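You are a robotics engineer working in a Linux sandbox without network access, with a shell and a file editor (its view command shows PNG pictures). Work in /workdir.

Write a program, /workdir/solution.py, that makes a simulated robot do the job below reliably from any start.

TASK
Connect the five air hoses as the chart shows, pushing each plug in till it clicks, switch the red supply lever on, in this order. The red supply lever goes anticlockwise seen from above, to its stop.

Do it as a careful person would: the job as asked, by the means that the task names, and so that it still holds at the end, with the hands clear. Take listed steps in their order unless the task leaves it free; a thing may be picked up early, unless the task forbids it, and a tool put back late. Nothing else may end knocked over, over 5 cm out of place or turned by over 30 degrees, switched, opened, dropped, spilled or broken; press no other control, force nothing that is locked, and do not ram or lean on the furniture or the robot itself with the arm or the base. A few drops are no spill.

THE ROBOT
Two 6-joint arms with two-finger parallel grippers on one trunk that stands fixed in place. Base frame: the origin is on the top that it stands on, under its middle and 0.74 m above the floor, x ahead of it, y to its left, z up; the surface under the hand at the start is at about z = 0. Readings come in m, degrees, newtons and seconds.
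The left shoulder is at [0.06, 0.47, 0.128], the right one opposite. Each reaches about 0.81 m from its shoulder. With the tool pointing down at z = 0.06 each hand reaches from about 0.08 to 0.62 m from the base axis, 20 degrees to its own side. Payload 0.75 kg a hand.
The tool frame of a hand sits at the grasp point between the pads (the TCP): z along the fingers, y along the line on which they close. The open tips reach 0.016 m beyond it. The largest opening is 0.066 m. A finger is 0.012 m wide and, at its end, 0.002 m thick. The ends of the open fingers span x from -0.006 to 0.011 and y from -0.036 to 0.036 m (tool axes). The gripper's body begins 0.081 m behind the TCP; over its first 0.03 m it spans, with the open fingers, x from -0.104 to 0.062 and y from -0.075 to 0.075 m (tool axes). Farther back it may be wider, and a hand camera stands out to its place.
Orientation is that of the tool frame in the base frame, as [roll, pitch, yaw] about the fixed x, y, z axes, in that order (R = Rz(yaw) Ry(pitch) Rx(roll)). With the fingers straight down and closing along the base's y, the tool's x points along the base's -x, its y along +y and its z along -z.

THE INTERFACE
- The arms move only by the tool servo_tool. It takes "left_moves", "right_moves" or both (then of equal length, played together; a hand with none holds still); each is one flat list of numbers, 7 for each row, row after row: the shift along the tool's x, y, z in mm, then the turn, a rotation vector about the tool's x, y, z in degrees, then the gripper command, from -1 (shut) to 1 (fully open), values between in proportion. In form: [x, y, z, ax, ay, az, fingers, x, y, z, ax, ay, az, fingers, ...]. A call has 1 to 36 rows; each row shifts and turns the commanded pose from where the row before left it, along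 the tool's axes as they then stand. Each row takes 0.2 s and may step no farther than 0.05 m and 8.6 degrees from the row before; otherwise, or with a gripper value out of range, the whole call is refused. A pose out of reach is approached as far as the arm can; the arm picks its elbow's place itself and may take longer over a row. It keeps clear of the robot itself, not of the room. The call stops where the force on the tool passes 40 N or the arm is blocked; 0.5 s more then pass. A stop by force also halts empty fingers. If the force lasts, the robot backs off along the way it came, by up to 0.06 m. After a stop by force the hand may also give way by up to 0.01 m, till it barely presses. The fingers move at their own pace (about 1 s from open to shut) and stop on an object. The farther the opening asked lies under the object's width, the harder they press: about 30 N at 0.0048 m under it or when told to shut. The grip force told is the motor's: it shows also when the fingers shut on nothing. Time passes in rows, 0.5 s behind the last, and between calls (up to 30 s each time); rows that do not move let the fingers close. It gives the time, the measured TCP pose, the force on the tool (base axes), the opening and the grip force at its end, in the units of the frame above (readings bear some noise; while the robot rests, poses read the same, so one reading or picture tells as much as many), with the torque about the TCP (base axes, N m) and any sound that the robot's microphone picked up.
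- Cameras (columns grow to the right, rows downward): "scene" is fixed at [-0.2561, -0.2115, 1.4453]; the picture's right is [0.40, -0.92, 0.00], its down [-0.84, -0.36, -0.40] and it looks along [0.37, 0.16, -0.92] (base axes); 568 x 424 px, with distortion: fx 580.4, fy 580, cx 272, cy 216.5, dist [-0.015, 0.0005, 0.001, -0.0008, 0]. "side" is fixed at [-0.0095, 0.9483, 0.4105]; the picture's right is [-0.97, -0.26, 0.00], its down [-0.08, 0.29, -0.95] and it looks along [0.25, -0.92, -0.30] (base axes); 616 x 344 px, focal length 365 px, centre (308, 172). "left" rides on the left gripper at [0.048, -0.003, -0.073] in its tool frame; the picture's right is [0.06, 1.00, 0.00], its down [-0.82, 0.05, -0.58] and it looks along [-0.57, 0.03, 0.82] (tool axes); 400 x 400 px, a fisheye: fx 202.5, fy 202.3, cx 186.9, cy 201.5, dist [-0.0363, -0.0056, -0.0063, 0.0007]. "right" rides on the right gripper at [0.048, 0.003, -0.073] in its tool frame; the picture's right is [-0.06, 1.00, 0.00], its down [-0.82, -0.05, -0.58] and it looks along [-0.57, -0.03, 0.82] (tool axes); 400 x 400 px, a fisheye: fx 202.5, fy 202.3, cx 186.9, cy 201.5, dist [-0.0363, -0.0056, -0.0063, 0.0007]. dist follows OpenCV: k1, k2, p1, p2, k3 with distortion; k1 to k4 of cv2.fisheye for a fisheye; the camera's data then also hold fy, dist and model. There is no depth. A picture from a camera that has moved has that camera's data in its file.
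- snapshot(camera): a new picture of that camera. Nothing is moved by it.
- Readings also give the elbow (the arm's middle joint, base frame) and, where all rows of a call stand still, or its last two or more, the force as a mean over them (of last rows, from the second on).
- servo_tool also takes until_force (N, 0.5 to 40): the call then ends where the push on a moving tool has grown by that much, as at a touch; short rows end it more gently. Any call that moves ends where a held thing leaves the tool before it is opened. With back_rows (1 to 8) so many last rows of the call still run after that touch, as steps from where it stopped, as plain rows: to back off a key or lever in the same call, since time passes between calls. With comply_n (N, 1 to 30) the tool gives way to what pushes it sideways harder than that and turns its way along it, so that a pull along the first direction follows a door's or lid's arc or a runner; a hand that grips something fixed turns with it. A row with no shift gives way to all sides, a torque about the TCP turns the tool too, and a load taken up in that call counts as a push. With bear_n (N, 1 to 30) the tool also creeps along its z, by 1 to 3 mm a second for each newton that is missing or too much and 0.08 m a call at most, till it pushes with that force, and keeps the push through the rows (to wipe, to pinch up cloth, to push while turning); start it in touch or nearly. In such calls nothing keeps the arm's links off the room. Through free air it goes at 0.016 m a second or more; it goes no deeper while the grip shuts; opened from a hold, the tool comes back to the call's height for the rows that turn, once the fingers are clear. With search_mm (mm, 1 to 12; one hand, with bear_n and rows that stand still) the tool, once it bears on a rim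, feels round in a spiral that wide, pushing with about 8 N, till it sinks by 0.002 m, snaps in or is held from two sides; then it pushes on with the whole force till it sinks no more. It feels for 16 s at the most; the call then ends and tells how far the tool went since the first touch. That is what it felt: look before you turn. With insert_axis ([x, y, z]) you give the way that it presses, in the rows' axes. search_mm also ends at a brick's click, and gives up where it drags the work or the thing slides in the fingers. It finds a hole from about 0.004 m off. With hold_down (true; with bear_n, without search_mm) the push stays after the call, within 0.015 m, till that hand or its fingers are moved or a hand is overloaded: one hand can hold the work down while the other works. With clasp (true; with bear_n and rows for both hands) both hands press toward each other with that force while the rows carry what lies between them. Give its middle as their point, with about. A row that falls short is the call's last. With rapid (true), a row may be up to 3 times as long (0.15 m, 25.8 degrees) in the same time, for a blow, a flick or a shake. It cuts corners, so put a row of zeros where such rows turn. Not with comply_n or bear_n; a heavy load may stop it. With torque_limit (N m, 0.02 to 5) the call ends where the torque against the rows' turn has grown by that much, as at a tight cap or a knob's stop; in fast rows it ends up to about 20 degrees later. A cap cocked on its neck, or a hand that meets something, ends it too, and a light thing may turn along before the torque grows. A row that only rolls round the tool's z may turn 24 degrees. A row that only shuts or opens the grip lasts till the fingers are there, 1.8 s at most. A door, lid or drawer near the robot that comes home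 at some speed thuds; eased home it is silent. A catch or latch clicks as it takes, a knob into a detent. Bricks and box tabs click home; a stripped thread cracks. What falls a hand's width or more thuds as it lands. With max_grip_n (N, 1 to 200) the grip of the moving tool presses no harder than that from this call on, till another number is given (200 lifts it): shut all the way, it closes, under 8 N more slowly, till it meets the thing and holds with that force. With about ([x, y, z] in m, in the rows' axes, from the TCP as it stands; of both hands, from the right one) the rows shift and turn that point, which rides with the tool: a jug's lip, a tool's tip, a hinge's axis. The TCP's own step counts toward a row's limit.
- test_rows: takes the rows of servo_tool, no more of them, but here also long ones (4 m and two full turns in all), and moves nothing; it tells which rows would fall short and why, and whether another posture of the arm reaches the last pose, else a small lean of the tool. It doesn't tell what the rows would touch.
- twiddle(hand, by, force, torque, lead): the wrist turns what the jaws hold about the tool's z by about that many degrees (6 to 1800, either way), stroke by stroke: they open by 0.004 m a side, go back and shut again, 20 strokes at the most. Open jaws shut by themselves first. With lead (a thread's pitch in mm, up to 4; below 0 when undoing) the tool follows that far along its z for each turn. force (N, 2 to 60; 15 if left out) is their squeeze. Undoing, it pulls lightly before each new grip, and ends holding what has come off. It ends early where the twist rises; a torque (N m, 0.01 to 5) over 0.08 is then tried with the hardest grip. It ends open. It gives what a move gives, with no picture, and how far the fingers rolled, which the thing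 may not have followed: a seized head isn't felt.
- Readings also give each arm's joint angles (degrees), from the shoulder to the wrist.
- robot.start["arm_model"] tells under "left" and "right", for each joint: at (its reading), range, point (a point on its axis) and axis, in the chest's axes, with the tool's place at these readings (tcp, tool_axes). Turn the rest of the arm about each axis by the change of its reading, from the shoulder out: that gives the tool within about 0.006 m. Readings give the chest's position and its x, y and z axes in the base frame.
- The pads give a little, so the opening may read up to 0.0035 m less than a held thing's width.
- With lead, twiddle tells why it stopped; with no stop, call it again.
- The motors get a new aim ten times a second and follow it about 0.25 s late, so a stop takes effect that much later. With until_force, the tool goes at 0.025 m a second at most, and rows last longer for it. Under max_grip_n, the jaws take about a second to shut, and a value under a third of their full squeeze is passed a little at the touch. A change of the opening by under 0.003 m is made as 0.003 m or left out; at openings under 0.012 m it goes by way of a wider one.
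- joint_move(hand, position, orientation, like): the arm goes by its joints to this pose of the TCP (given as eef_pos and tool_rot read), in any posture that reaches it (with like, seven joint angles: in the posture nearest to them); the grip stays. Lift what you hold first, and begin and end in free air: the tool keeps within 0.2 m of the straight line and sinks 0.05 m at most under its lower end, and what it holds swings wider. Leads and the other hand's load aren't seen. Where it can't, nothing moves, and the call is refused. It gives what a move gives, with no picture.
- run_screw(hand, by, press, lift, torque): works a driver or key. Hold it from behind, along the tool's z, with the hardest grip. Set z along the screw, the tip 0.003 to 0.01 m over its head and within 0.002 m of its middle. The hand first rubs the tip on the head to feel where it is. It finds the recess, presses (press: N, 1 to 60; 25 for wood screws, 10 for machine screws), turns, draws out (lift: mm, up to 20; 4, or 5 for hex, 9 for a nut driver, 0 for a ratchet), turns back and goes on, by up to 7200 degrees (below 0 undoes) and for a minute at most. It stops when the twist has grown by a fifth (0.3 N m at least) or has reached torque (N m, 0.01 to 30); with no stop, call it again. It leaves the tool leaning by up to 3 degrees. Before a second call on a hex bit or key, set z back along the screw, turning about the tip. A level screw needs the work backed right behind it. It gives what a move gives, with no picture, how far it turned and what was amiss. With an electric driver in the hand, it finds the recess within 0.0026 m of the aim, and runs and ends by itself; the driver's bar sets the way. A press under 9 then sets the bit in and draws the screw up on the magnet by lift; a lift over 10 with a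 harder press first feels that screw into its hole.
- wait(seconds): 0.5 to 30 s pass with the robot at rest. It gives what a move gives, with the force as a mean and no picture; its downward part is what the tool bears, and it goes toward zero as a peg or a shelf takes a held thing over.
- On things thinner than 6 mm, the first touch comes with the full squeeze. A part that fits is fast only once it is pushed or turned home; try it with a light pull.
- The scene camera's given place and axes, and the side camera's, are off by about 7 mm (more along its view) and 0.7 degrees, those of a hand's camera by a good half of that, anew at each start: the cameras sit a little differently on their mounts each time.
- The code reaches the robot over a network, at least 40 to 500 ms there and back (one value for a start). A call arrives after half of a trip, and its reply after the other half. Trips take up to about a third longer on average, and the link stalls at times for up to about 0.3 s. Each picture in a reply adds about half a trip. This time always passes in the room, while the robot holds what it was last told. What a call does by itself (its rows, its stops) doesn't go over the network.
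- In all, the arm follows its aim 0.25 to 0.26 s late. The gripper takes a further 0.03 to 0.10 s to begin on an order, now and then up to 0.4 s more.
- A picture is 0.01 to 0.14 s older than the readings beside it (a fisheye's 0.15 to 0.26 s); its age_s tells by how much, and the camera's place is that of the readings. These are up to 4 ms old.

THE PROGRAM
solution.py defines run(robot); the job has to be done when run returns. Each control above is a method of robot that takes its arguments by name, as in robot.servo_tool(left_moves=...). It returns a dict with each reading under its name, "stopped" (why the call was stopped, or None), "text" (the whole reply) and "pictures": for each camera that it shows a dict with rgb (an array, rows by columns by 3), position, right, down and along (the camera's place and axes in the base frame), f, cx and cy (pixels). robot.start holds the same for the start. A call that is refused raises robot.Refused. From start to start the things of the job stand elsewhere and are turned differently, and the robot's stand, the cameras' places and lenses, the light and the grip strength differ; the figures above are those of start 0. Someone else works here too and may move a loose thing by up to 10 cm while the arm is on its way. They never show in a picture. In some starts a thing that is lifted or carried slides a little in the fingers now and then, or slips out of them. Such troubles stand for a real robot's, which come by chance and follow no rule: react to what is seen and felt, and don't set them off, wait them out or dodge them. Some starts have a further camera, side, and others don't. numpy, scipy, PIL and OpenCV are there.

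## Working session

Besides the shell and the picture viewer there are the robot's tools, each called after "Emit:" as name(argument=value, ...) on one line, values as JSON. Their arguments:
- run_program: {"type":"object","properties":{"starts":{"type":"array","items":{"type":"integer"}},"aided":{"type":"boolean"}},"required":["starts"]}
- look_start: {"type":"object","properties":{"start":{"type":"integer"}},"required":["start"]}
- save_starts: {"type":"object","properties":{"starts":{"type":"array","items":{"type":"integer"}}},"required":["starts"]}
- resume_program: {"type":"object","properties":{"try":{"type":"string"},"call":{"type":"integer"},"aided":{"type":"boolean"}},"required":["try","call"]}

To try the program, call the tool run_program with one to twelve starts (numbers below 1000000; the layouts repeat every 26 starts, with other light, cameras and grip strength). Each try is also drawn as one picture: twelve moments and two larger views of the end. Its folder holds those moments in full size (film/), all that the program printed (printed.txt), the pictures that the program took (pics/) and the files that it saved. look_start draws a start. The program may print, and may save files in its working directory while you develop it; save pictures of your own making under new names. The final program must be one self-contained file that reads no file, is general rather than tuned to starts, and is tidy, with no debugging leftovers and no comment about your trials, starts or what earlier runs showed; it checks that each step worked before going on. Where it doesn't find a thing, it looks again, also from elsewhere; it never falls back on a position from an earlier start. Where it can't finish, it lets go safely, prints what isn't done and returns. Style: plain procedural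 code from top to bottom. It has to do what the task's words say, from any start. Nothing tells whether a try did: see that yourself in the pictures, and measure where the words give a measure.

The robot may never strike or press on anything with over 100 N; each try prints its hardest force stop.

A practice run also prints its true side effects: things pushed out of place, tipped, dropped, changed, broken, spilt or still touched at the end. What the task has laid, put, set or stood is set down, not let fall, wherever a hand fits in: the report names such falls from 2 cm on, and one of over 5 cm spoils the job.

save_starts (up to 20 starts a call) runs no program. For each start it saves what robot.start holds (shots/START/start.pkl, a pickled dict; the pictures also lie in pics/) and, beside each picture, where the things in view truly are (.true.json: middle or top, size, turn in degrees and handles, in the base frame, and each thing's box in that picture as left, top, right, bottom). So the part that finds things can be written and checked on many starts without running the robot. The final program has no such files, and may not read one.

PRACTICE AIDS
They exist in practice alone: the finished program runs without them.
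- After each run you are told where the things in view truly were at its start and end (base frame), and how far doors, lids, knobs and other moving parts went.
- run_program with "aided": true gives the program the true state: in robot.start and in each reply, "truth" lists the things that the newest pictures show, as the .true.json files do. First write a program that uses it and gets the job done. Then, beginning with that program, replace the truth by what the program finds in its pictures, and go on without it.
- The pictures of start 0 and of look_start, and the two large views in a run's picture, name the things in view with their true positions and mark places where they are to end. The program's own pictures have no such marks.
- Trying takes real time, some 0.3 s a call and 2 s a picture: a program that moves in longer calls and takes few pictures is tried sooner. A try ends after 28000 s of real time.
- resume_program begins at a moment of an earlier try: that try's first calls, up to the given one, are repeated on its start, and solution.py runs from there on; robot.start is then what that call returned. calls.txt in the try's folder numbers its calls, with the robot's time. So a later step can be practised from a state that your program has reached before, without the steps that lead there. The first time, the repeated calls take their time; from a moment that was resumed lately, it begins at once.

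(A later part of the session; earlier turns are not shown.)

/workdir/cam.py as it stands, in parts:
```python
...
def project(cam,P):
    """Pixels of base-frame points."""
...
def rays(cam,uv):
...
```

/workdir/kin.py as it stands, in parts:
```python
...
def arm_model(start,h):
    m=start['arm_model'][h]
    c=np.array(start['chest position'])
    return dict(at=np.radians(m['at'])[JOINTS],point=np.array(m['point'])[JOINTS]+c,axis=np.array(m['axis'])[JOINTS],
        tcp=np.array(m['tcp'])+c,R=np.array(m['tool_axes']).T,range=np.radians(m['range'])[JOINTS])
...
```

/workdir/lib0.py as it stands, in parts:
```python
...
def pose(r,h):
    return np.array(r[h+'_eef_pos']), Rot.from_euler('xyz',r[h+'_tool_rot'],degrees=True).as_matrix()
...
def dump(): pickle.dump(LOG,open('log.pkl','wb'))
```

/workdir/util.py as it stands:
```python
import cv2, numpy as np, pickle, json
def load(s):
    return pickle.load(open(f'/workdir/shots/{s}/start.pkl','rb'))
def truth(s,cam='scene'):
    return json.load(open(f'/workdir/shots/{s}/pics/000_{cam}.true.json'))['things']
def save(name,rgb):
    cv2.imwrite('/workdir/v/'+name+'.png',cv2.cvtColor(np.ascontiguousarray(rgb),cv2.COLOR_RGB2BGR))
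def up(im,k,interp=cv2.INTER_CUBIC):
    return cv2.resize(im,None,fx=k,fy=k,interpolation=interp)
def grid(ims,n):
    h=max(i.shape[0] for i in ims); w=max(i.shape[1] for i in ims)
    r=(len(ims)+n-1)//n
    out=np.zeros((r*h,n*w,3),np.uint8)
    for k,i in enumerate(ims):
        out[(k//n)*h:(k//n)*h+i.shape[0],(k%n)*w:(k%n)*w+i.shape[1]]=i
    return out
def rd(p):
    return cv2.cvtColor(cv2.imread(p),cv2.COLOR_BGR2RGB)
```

View /workdir/v/a.png

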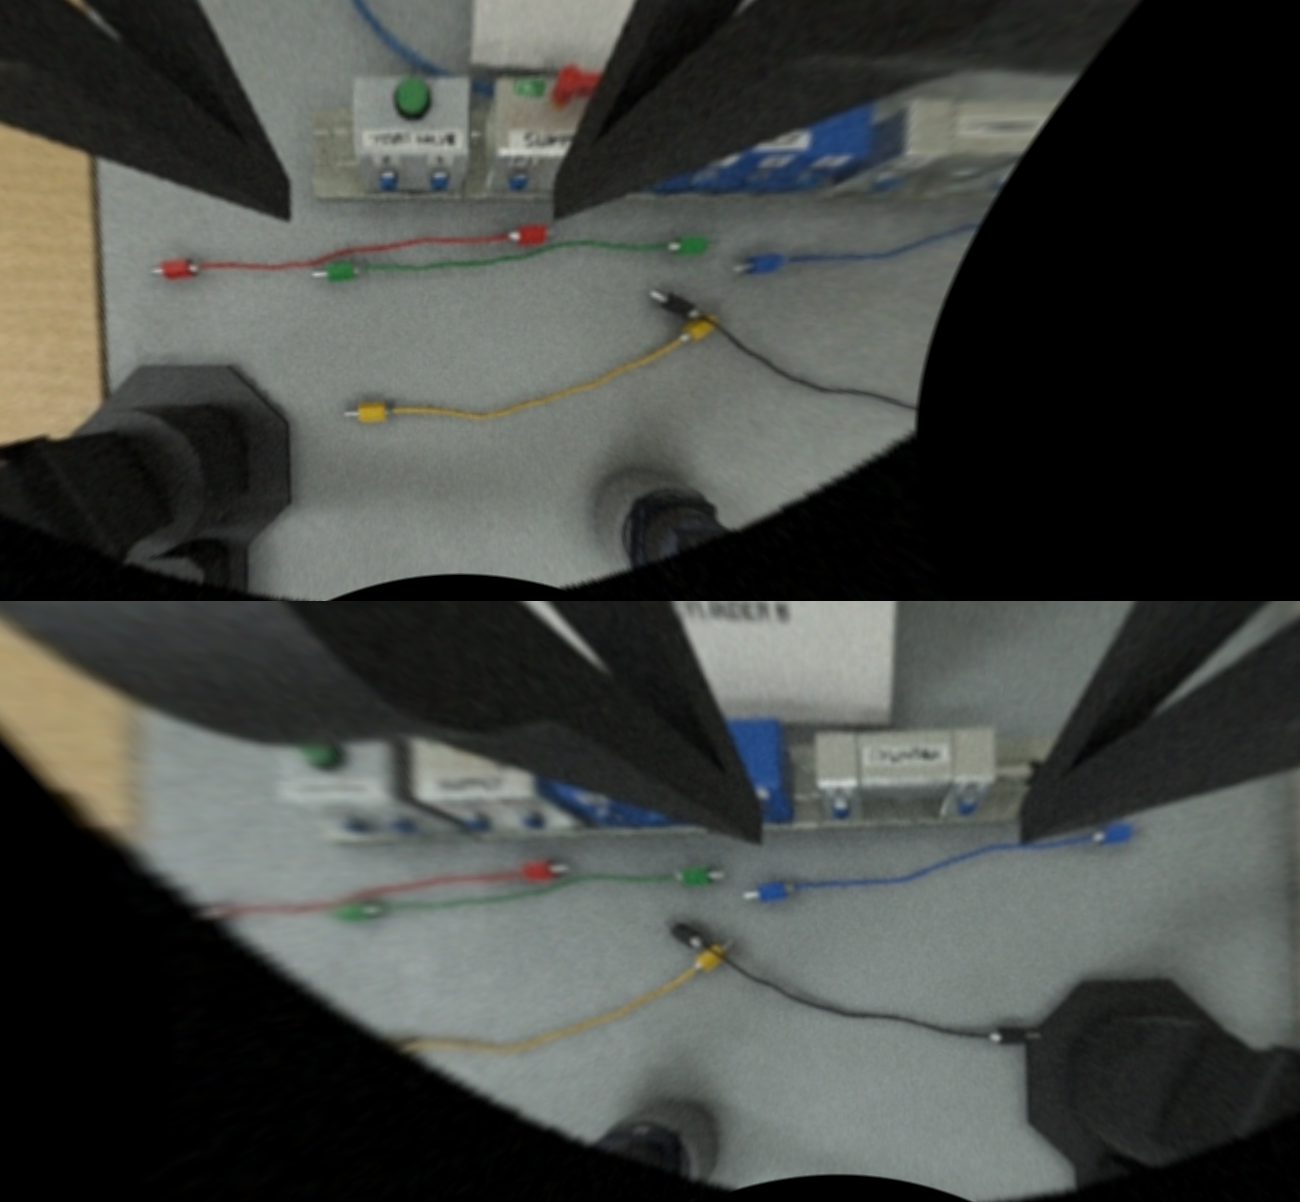

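```bash
cd /workdir; cat > t4.py <<'E'
from util import *; from cam import *; from kin import *
from lib0 import pose
from scipy.optimize import least_squares
import sys
np.set_printoptions(precision=2,suppress=True,linewidth=200)
def bench(im):
    p=im[20:160,60:330].reshape(-1,3).astype(float)
    p=p[(p.max(1)-p.min(1)<0.25*p.max(1))&(p.max(1)>60)]
    return np.median(p,0)
def blobs(c):
    X,Y=np.meshgrid(np.arange(0.45,-0.05,-0.001),np.arange(0.6,-0.6,-0.001),indexing='ij')
    P=np.stack([X,Y,0*X+0.008],-1)
    uv=project(c,P).astype(np.float32)
    n=cv2.remap(c['rgb'],uv[...,0],uv[...,1],cv2.INTER_LINEAR)/bench(c['rgb'])
    hsv=cv2.cvtColor(n.astype(np.float32),cv2.COLOR_RGB2HSV); H,S_,V=hsv.transpose(2,0,1)
    near=np.linalg.norm(P-c['position'],axis=-1)<1.6*c['position'][2]
    dark=cv2.dilate(cv2.morphologyEx((V<0.45).astype(np.uint8),cv2.MORPH_OPEN,np.ones((5,5))),np.ones((9,9)))>0
    out=[]
    for name,h0 in (('red',0),('yellow',45),('green',135),('blue',218)):
        m=((abs((H-h0+180)%360-180)<22)&(S_>0.38)&(V>0.3)).astype(np.uint8)
        m=cv2.morphologyEx(m,cv2.MORPH_OPEN,cv2.getStructuringElement(2,(11,11)))
        k,lab,st,ce=cv2.connectedComponentsWithStats(m)
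        for i in range(1,k):
            if 380<st[i,4]<900 and near[lab==i].all() and not dark[lab==i].any():
                out.append((name,project(c,[0.45-ce[i,1]*.001,0.6-ce[i,0]*.001,0.008])))
    return out
def true_plugs(s):
    T=truth(s); out=[]
    for t in T:
        if 'plug' in t['name']:
            col=t['name'].split()[0]; cs=np.array([x for x in T if x['name']==col+' air hose'][0]['corners'])
            c=np.array(t['centre']); e=cs[np.linalg.norm(cs-c,axis=1).argmin()]
            d=(c-e)/np.linalg.norm(c-e); out.append((col,c-0.008*d,d))
    return out
PY=np.array([0.309,0.2645,0.195,0.1455,0.0755,0.029,-0.017,-0.063,-0.137,-0.2515])-0.169
def holes(c,P):
    a,b=np.meshgrid(np.arange(-0.022,0.022,0.0004),np.arange(-0.022,0.022,0.0004))
    uv=project(c,P+np.stack([0*a,-a,-b],-1)).astype(np.float32)
    im=cv2.remap(c['rgb'],uv[...,0],uv[...,1],cv2.INTER_CUBIC).astype(np.float32)
    r=np.hypot(*np.mgrid[-16:17,-16:17])*0.4
    T=np.clip((r-2.3)/1.4,0,1).astype(np.float32); M=(r<6).astype(np.float32)
    m=np.nan_to_num(cv2.matchTemplate(im[...,2]-im[...,0],T,cv2.TM_CCOEFF_NORMED,mask=M),0,0,0)
    m2=np.nan_to_num(cv2.matchTemplate(im[...,2],T,cv2.TM_CCOEFF_NORMED,mask=M),0,0,0)
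    m=(m+m2)/2
    j=np.unravel_index(m.argmax(),m.shape)
    return uv[j[0]+16,j[1]+16],m.max()
if __name__=='__main__':
  ALL={}
  for s in (0,3,6,16):
    L=pickle.load(open(f'runs/008_start{s}/log.pkl','rb')); st=L[0][1]; TP=true_plugs(s)
    piv=np.array([t for t in truth(s) if 'lever' in t['name']][0]['pivot'])
    for h in ('left','right'):
        m=arm_model(st,h); obs=[]
        for l in L:
            if l[0]!='snap' or l[1]!=h: continue
            c=l[3]; p,R=pose(l[5],h); q=ik(m,p,R,np.radians(l[5][h+'_joint angles'])[JOINTS])
            pts=[]
            for col,uv in blobs(c):
                cand=[(np.linalg.norm(project(c,P)-uv),i) for i,(k,P,d) in enumerate(TP) if k==col]
                e,i=min(cand)
                if e<28: pts.append((TP[i][1],uv,-1))
            if l[2]=='rail':
                for k in range(10):
                    P=np.array([piv[0]-0.052,piv[1]+PY[k],0.045])
                    if abs(P[1]-p[1])<0.08:
                        uv,sc=holes(c,P)
                        if sc>0.72: pts.append((P,uv,k))
            obs.append((c,p,R,q,pts,l[2]))
        ALL[s,h]=(m,obs); print(s,h,[len(o[4]) for o in obs])
  pickle.dump(ALL,open('cal.pkl','wb'))
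E
python3 t4.py
cat > t5.py <<'E'
from util import *; from cam import *; from kin import *
from scipy.optimize import least_squares
np.set_printoptions(precision=2,suppress=True,linewidth=200)
ALL=pickle.load(open('cal.pkl','rb'))
def fixed(c,p,R,J,x,mode):
    c=dict(c); M=np.array([c['right'],c['down'],c['along']])
    pos=c['position']+(x[:3]*1e-3)@M
    w=R@np.radians(x[3:6]); t=np.zeros(3)
    if mode>=1:
        d=J@np.radians(x[6:12]); t=d[:3]; w=w+d[3:]
    if mode>=2: t=t+x[12:15]*1e-3
    Q=Rot.from_rotvec(w).as_matrix()
    c['position']=p+t+Q@(pos-p); c['right'],c['down'],c['along']=M@Q.T
    return c
for key,(m,obs) in ALL.items():
    Js=[fk(m,o[3])[2] for o in obs]
    for mode in (0,1,2):
        def f(x):
            r=[(project(fixed(o[0],o[1],o[2],J,x,mode),np.array([a[0] for a in o[4]]))-np.array([a[1] for a in o[4]])).ravel() for o,J in zip(obs,Js) if o[4]]
            return np.concatenate(r+[x[:3]/8,x[3:6]/3,x[6:12]/3,x[12:]/10])
        s=least_squares(f,np.zeros(15),loss='soft_l1',f_scale=1.5)
        r=abs(s.fun[:-15]); print(key,mode,'med %.2f p90 %.2f'%(np.median(r),np.percentile(r,90)),s.x[:3],s.x[3:6],s.x[6:12],s.x[12:])
E
python3 t5.py
```

```text
0 left [5, 3, 5, 3, 4, 4, 6, 2, 3, 2, 3, 3, 2, 2, 3, 3, 1, 3, 1, 2, 1]
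0 right [2, 0, 1, 2, 1, 2, 0, 2, 2, 2, 1, 1, 0, 0, 0, 0, 1, 1, 0, 0, 0]
3 left [4, 2, 2, 3, 1, 3, 2, 1, 3, 3, 4, 3, 3, 2, 3, 3, 1, 2, 1, 1, 1]
3 right [3, 1, 2, 3, 6, 2, 2, 2, 3, 2, 3, 2, 2, 1, 3, 1, 1, 3, 1, 1, 1]
6 left [5, 3, 4, 4, 4, 3, 5, 2, 3, 1, 3, 3, 3, 2, 4, 3, 2, 3, 1, 3, 2]
6 right [4, 1, 2, 2, 3, 3, 2, 3, 2, 1, 1, 1, 0, 1, 1, 1, 1, 2, 1, 0, 0]
16 left [5, 4, 5, 4, 5, 5, 4, 3, 2, 3, 3, 3, 1, 1, 3, 4, 2, 3, 0, 1, 3]
16 right [5, 1, 2, 2, 4, 2, 1, 3, 4, 3, 3, 2, 1, 0, 0, 0, 0, 1, 0, 0, 0]
(0, 'left') 0 med 1.57 p90 4.61 [ 7.97 -4.21  2.72] [ 0.75 -0.39 -2.26] [0. 0. 0. 0. 0. 0.] [0. 0. 0.]
(0, 'left') 1 med 0.62 p90 1.39 [ 6.59 -5.75  5.96] [ 0.11 -0.84 -0.32] [-0.94 -0.3  -0.46  1.69  1.01  0.33] [0. 0. 0.]
(0, 'left') 2 med 0.55 p90 1.37 [ 5.39 -4.42  2.61] [-0.19 -1.09 -0.28] [-0.94 -0.34 -0.36  2.02  0.84  0.28] [ 1.33  1.9  -3.24]
(0, 'right') 0 med 1.99 p90 8.43 [ 9.29 -3.37 -0.5 ] [-1.03 -0.69  1.36] [0. 0. 0. 0. 0. 0.] [0. 0. 0.]
(0, 'right') 1 med 0.45 p90 1.06 [ 4.34 -2.67  5.75] [0.19 0.18 0.  ] [ 0.08 -1.31  0.73  1.53 -1.36 -0.  ] [0. 0. 0.]
(0, 'right') 2 med 0.32 p90 0.69 [ 4.71 -0.4   1.23] [ 0.37  0.1  -0.36] [-0.67 -0.45 -0.46  1.32 -1.26 -0.36] [-8.17 -1.02 -4.7 ]
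(3, 'left') 0 med 3.36 p90 9.44 [ 6.85 -5.02 -4.8 ] [ 0.83  1.14 -1.99] [0. 0. 0. 0. 0. 0.] [0. 0. 0.]
(3, 'left') 1 med 0.65 p90 1.35 [ 4.11 -3.24 -1.18] [0.43 0.71 0.44] [-1.42  0.04 -0.37  2.79  1.39 -0.44] [0. 0. 0.]
(3, 'left') 2 med 0.62 p90 1.19 [ 2.33 -4.4  -0.98] [0.05 0.56 0.27] [-1.03 -0.21  0.37  3.11  0.82 -0.26] [4.49 2.13 3.28]
(3, 'right') 0 med 1.40 p90 2.75 [ 6.22  0.17 -1.91] [ 0.29 -0.22  2.  ] [0. 0. 0. 0. 0. 0.] [0. 0. 0.]
(3, 'right') 1 med 0.53 p90 1.10 [ 3.94  1.83 -0.81] [-0.01  0.11  1.01] [ 0.09  0.31 -0.43  0.43  0.16  1.01] [0. 0. 0.]
(3, 'right') 2 med 0.52 p90 1.13 [3.54 0.96 0.57] [-0.1   0.12  0.98] [ 0.02  0.37 -0.57  0.37  0.28  0.98] [-0.75  0.49  1.24]
(6, 'left') 0 med 2.07 p90 6.30 [-5.09  3.67 -2.9 ] [-0.38 -0.46 -2.74] [0. 0. 0. 0. 0. 0.] [0. 0. 0.]
(6, 'left') 1 med 0.71 p90 1.58 [-0.06  3.2   1.99] [ 0.11  0.06 -1.76] [ 0.84 -0.99  0.82 -0.27 -1.6   1.76] [0. 0. 0.]
(6, 'left') 2 med 0.51 p90 1.32 [0.71 1.11 4.87] [ 0.25 -0.12 -1.5 ] [ 0.29 -0.65 -0.15 -0.38 -1.14  1.5 ] [-5.73  0.01  0.67]
(6, 'right') 0 med 1.41 p90 3.71 [ 0.43 -0.61  0.1 ] [-0.17 -0.19 -3.54] [0. 0. 0. 0. 0. 0.] [0. 0. 0.]
(6, 'right') 1 med 0.54 p90 1.37 [ 0.02 -1.67  3.62] [ 0.05 -0.45 -2.3 ] [-0.55 -0.11 -0.51  1.17  0.77 -2.3 ] [0. 0. 0.]
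(6, 'right') 2 med 0.45 p90 1.35 [ 0.69  0.61 -0.74] [ 0.18 -0.59 -2.12] [-0.23 -0.19 -0.17  1.48  0.65 -2.12] [ 4.54 -0.91 -3.56]
(16, 'left') 0 med 2.96 p90 12.49 [-7.85 -0.1  -2.36] [-0.17 -2.04  2.61] [0. 0. 0. 0. 0. 0.] [0. 0. 0.]
(16, 'left') 1 med 0.74 p90 1.84 [3.71 0.9  5.17] [ 0.17 -0.55  1.37] [ 0.97 -1.38  0.94  0.4  -2.48 -1.37] [0. 0. 0.]
(16, 'left') 2 med 0.65 p90 1.33 [4.44 1.94 5.49] [ 0.3  -0.44  1.77] [-0.03 -0.71 -0.88 -0.11 -1.67 -1.77] [-12.41   0.05  -4.96]
(16, 'right') 0 med 1.74 p90 7.82 [-3.76 -1.54 12.99] [ 0.19  0.66 -2.07] [0. 0. 0. 0. 0. 0.] [0. 0. 0.]
(16, 'right') 1 med 0.52 p90 1.52 [2.43 0.97 7.45] [-0.32  1.08 -0.41] [ 0.02  0.82 -0.69 -0.65  1.98 -0.41] [0. 0. 0.]
(16, 'right') 2 med 0.49 p90 1.13 [2.78 1.9  1.  ] [-0.2   0.27 -0.05] [ 0.82  0.12  0.46  0.32  1.75 -0.05] [13.54 -0.66 -5.66]
```

```bash
cd /workdir; mkdir -p src
cat > t6.py <<'E'
from util import *; from cam import *; from lib0 import pose
from scipy.optimize import least_squares
np.set_printoptions(precision=4,suppress=True,linewidth=200)
# fingertip corners in the 52 start pictures
def tips(rgb):
    g=cv2.GaussianBlur(rgb.astype(np.float32).max(2),(0,0),0.6)
    out=[]
    for sgn,u0 in ((-1,120),(1,252)):
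        w=cv2.resize(g[150:210,u0-30:u0+30],None,fx=4,fy=4,interpolation=cv2.INTER_LINEAR)
        lo,hi=np.percentile(w,8),np.percentile(w,70)
        m=cv2.morphologyEx((w<(lo+hi)/2).astype(np.uint8),cv2.MORPH_OPEN,np.ones((3,3)))
        n,lab=cv2.connectedComponents(m); k=np.bincount(lab[-1][lab[-1]>0]).argmax()
        v,u=np.nonzero(lab==k); j=(v+sgn*0.8*u).argmin()
        out.append([(u[j]+.5)/4-.5+u0-30,(v[j]+.5)/4-.5+150])
    return np.array(out)
for h in ('left','right'):
    T=[];Ms=[]
    for s in range(26):
        st=load(s); c=st['pictures'][h]; p,R=pose(st,h)
        T.append(tips(c['rgb'])); Ms.append(np.r_[R.T@(c['position']-p),(np.array([c['right'],c['down'],c['along']])@R).ravel()])
    T=np.array(T); Ms=np.array(Ms); M=np.median(Ms,0)
    print(h,M,Ms.std(0)); print(np.median(T,0),np.percentile(T,[16,84],axis=0).ravel())
    cam=dict(c,position=M[:3],right=M[3:6],down=M[6:9],along=M[9:])
    r=rays(cam,np.median(T,0))
    for k,y in ((0,-0.033),(1,0.033)):
        print(M[:3]+r[k]*(y-M[1])/r[k,1], M[:3]+r[k]*(0.016-M[2])/r[k,2])
    print(np.round(np.linalg.norm(T[:,0]-T[:,1],axis=1),0))
E
python3 t6.py
cat > t7.py <<'E'
from util import *; from cam import *; from kin import *
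from scipy.optimize import least_squares
exec(open('t5.py').read().split('for key')[0])
m,obs=ALL[16,'left']; Js=[fk(m,o[3])[2] for o in obs]
def cal(key):
    m,obs=ALL[key]; Js=[fk(m,o[3])[2] for o in obs]
    def f(x):
        r=[(project(fixed(o[0],o[1],o[2],J,x,2),np.array([a[0] for a in o[4]]))-np.array([a[1] for a in o[4]])).ravel() for o,J in zip(obs,Js) if o[4]]
        return np.concatenate(r+[x[:3]/8,x[3:6]/3,x[6:12]/3,x[12:]/10])
    x=least_squares(f,np.zeros(15),loss='soft_l1',f_scale=1.5).x
    return [fixed(o[0],o[1],o[2],J,x,2) for o,J in zip(obs,Js)]
CL=cal((6,'left')); CR=cal((6,'right'))
piv=np.array([0.419,0.169,0])
def view(c,kind,val,y0,y1,a0,a1,k=0.0005):
    A,Y=np.meshgrid(np.arange(a1,a0,-k),np.arange(y1,y0,-k),indexing='ij')
    P=piv+(np.stack([A,Y,0*A+val],-1) if kind=='top' else np.stack([0*A+val,Y,A],-1))
    uv=project(c,P).astype(np.float32); im=cv2.remap(c['rgb'],uv[...,0],uv[...,1],cv2.INTER_CUBIC)
    for y in np.arange(-0.6,0.3,0.02):
        u=int((y1-y)/k); cv2.line(im,(u,0),(u,8),(255,255,0),1)
        if round(y*100)%10==0: cv2.putText(im,'%d'%round(y*1000),(u,20),0,0.4,(255,255,0))
    for a in np.arange(-0.1,0.3,0.01):
        v=int((a1-a)/k); cv2.line(im,(0,v),(8,v),(255,255,0),1)
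        if round(a*100)%2==0: cv2.putText(im,'%d'%round(a*1000),(10,v+4),0,0.35,(255,255,0))
    return im
if __name__=='__main__':
  r1=np.hstack([view(CL[2],'front',-0.042,-0.05,0.2,0,0.11),view(CL[4],'front',-0.042,-0.24,-0.04,0,0.11),view(CR[3],'front',-0.042,-0.37,-0.17,0,0.11)])
  r2=np.hstack([view(CL[6],'top',0.073,-0.05,0.2,-0.07,0.06),view(CL[5],'top',0.073,-0.24,-0.04,-0.07,0.06),view(CR[5],'top',0.073,-0.37,-0.17,-0.07,0.06)])
  r3=np.hstack([view(CL[6],'top',0.09,-0.06,0.04,-0.04,0.04,0.00025),view(CL[0],'top',0.0,-0.1,0.3,-0.09,0.16,0.0008),view(CR[0],'top',0.0,-0.6,-0.28,-0.09,0.16,0.0008)][0:1])
  r3=grid([r3,view(CL[0],'top',0.0,-0.06,0.26,-0.09,0.16,0.0008),view(CR[0],'top',0.0,-0.6,-0.28,-0.09,0.16,0.0008)],3)
  save('a',grid([r1,r2,r3],1))
E
python3 t7.py
```

```text
left [ 0.0477 -0.0028 -0.0733  0.0598  0.9982 -0.0002 -0.8166  0.0489 -0.575  -0.574   0.0346  0.8181] [0.0003 0.0002 0.0002 0.0009 0.0001 0.0011 0.0007 0.0011 0.001  0.001  0.0009 0.0007]
[[122.    155.5  ]
 [253.75  168.875]] [118.125 149.625 248.125 161.375 128.125 162.125 258.125 173.375]
[ 0.0099 -0.033   0.0179] [ 0.0107 -0.0324  0.016 ]
[0.008  0.033  0.0144] [0.0073 0.0336 0.016 ]
[122.  99. 126. 126. 135. 119. 117. 131. 113. 130. 131. 139. 143. 135. 143. 122. 133. 143. 135. 136. 141. 115. 134. 135. 134. 129.]
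right [ 0.048   0.003  -0.0734 -0.0593  0.9982 -0.0002 -0.8167 -0.0487 -0.5751 -0.5741 -0.034   0.8181] [0.0006 0.0004 0.0003 0.0007 0.0001 0.001  0.0007 0.0009 0.001  0.0011 0.0008 0.0007]
[[118.75  167.   ]
 [249.875 158.125]] [113.625 161.875 245.875 152.375 123.625 169.875 256.125 162.625]
[ 0.0096 -0.033   0.014 ] [ 0.0087 -0.0338  0.016 ]
[0.0079 0.033  0.0197] [0.0095 0.0318 0.016 ]
[136. 131. 130. 128. 132. 132. 129. 129. 132. 145. 131. 140. 134. 122. 143. 132. 139. 133.  98. 121. 139. 131. 134. 127. 134. 100.]
```

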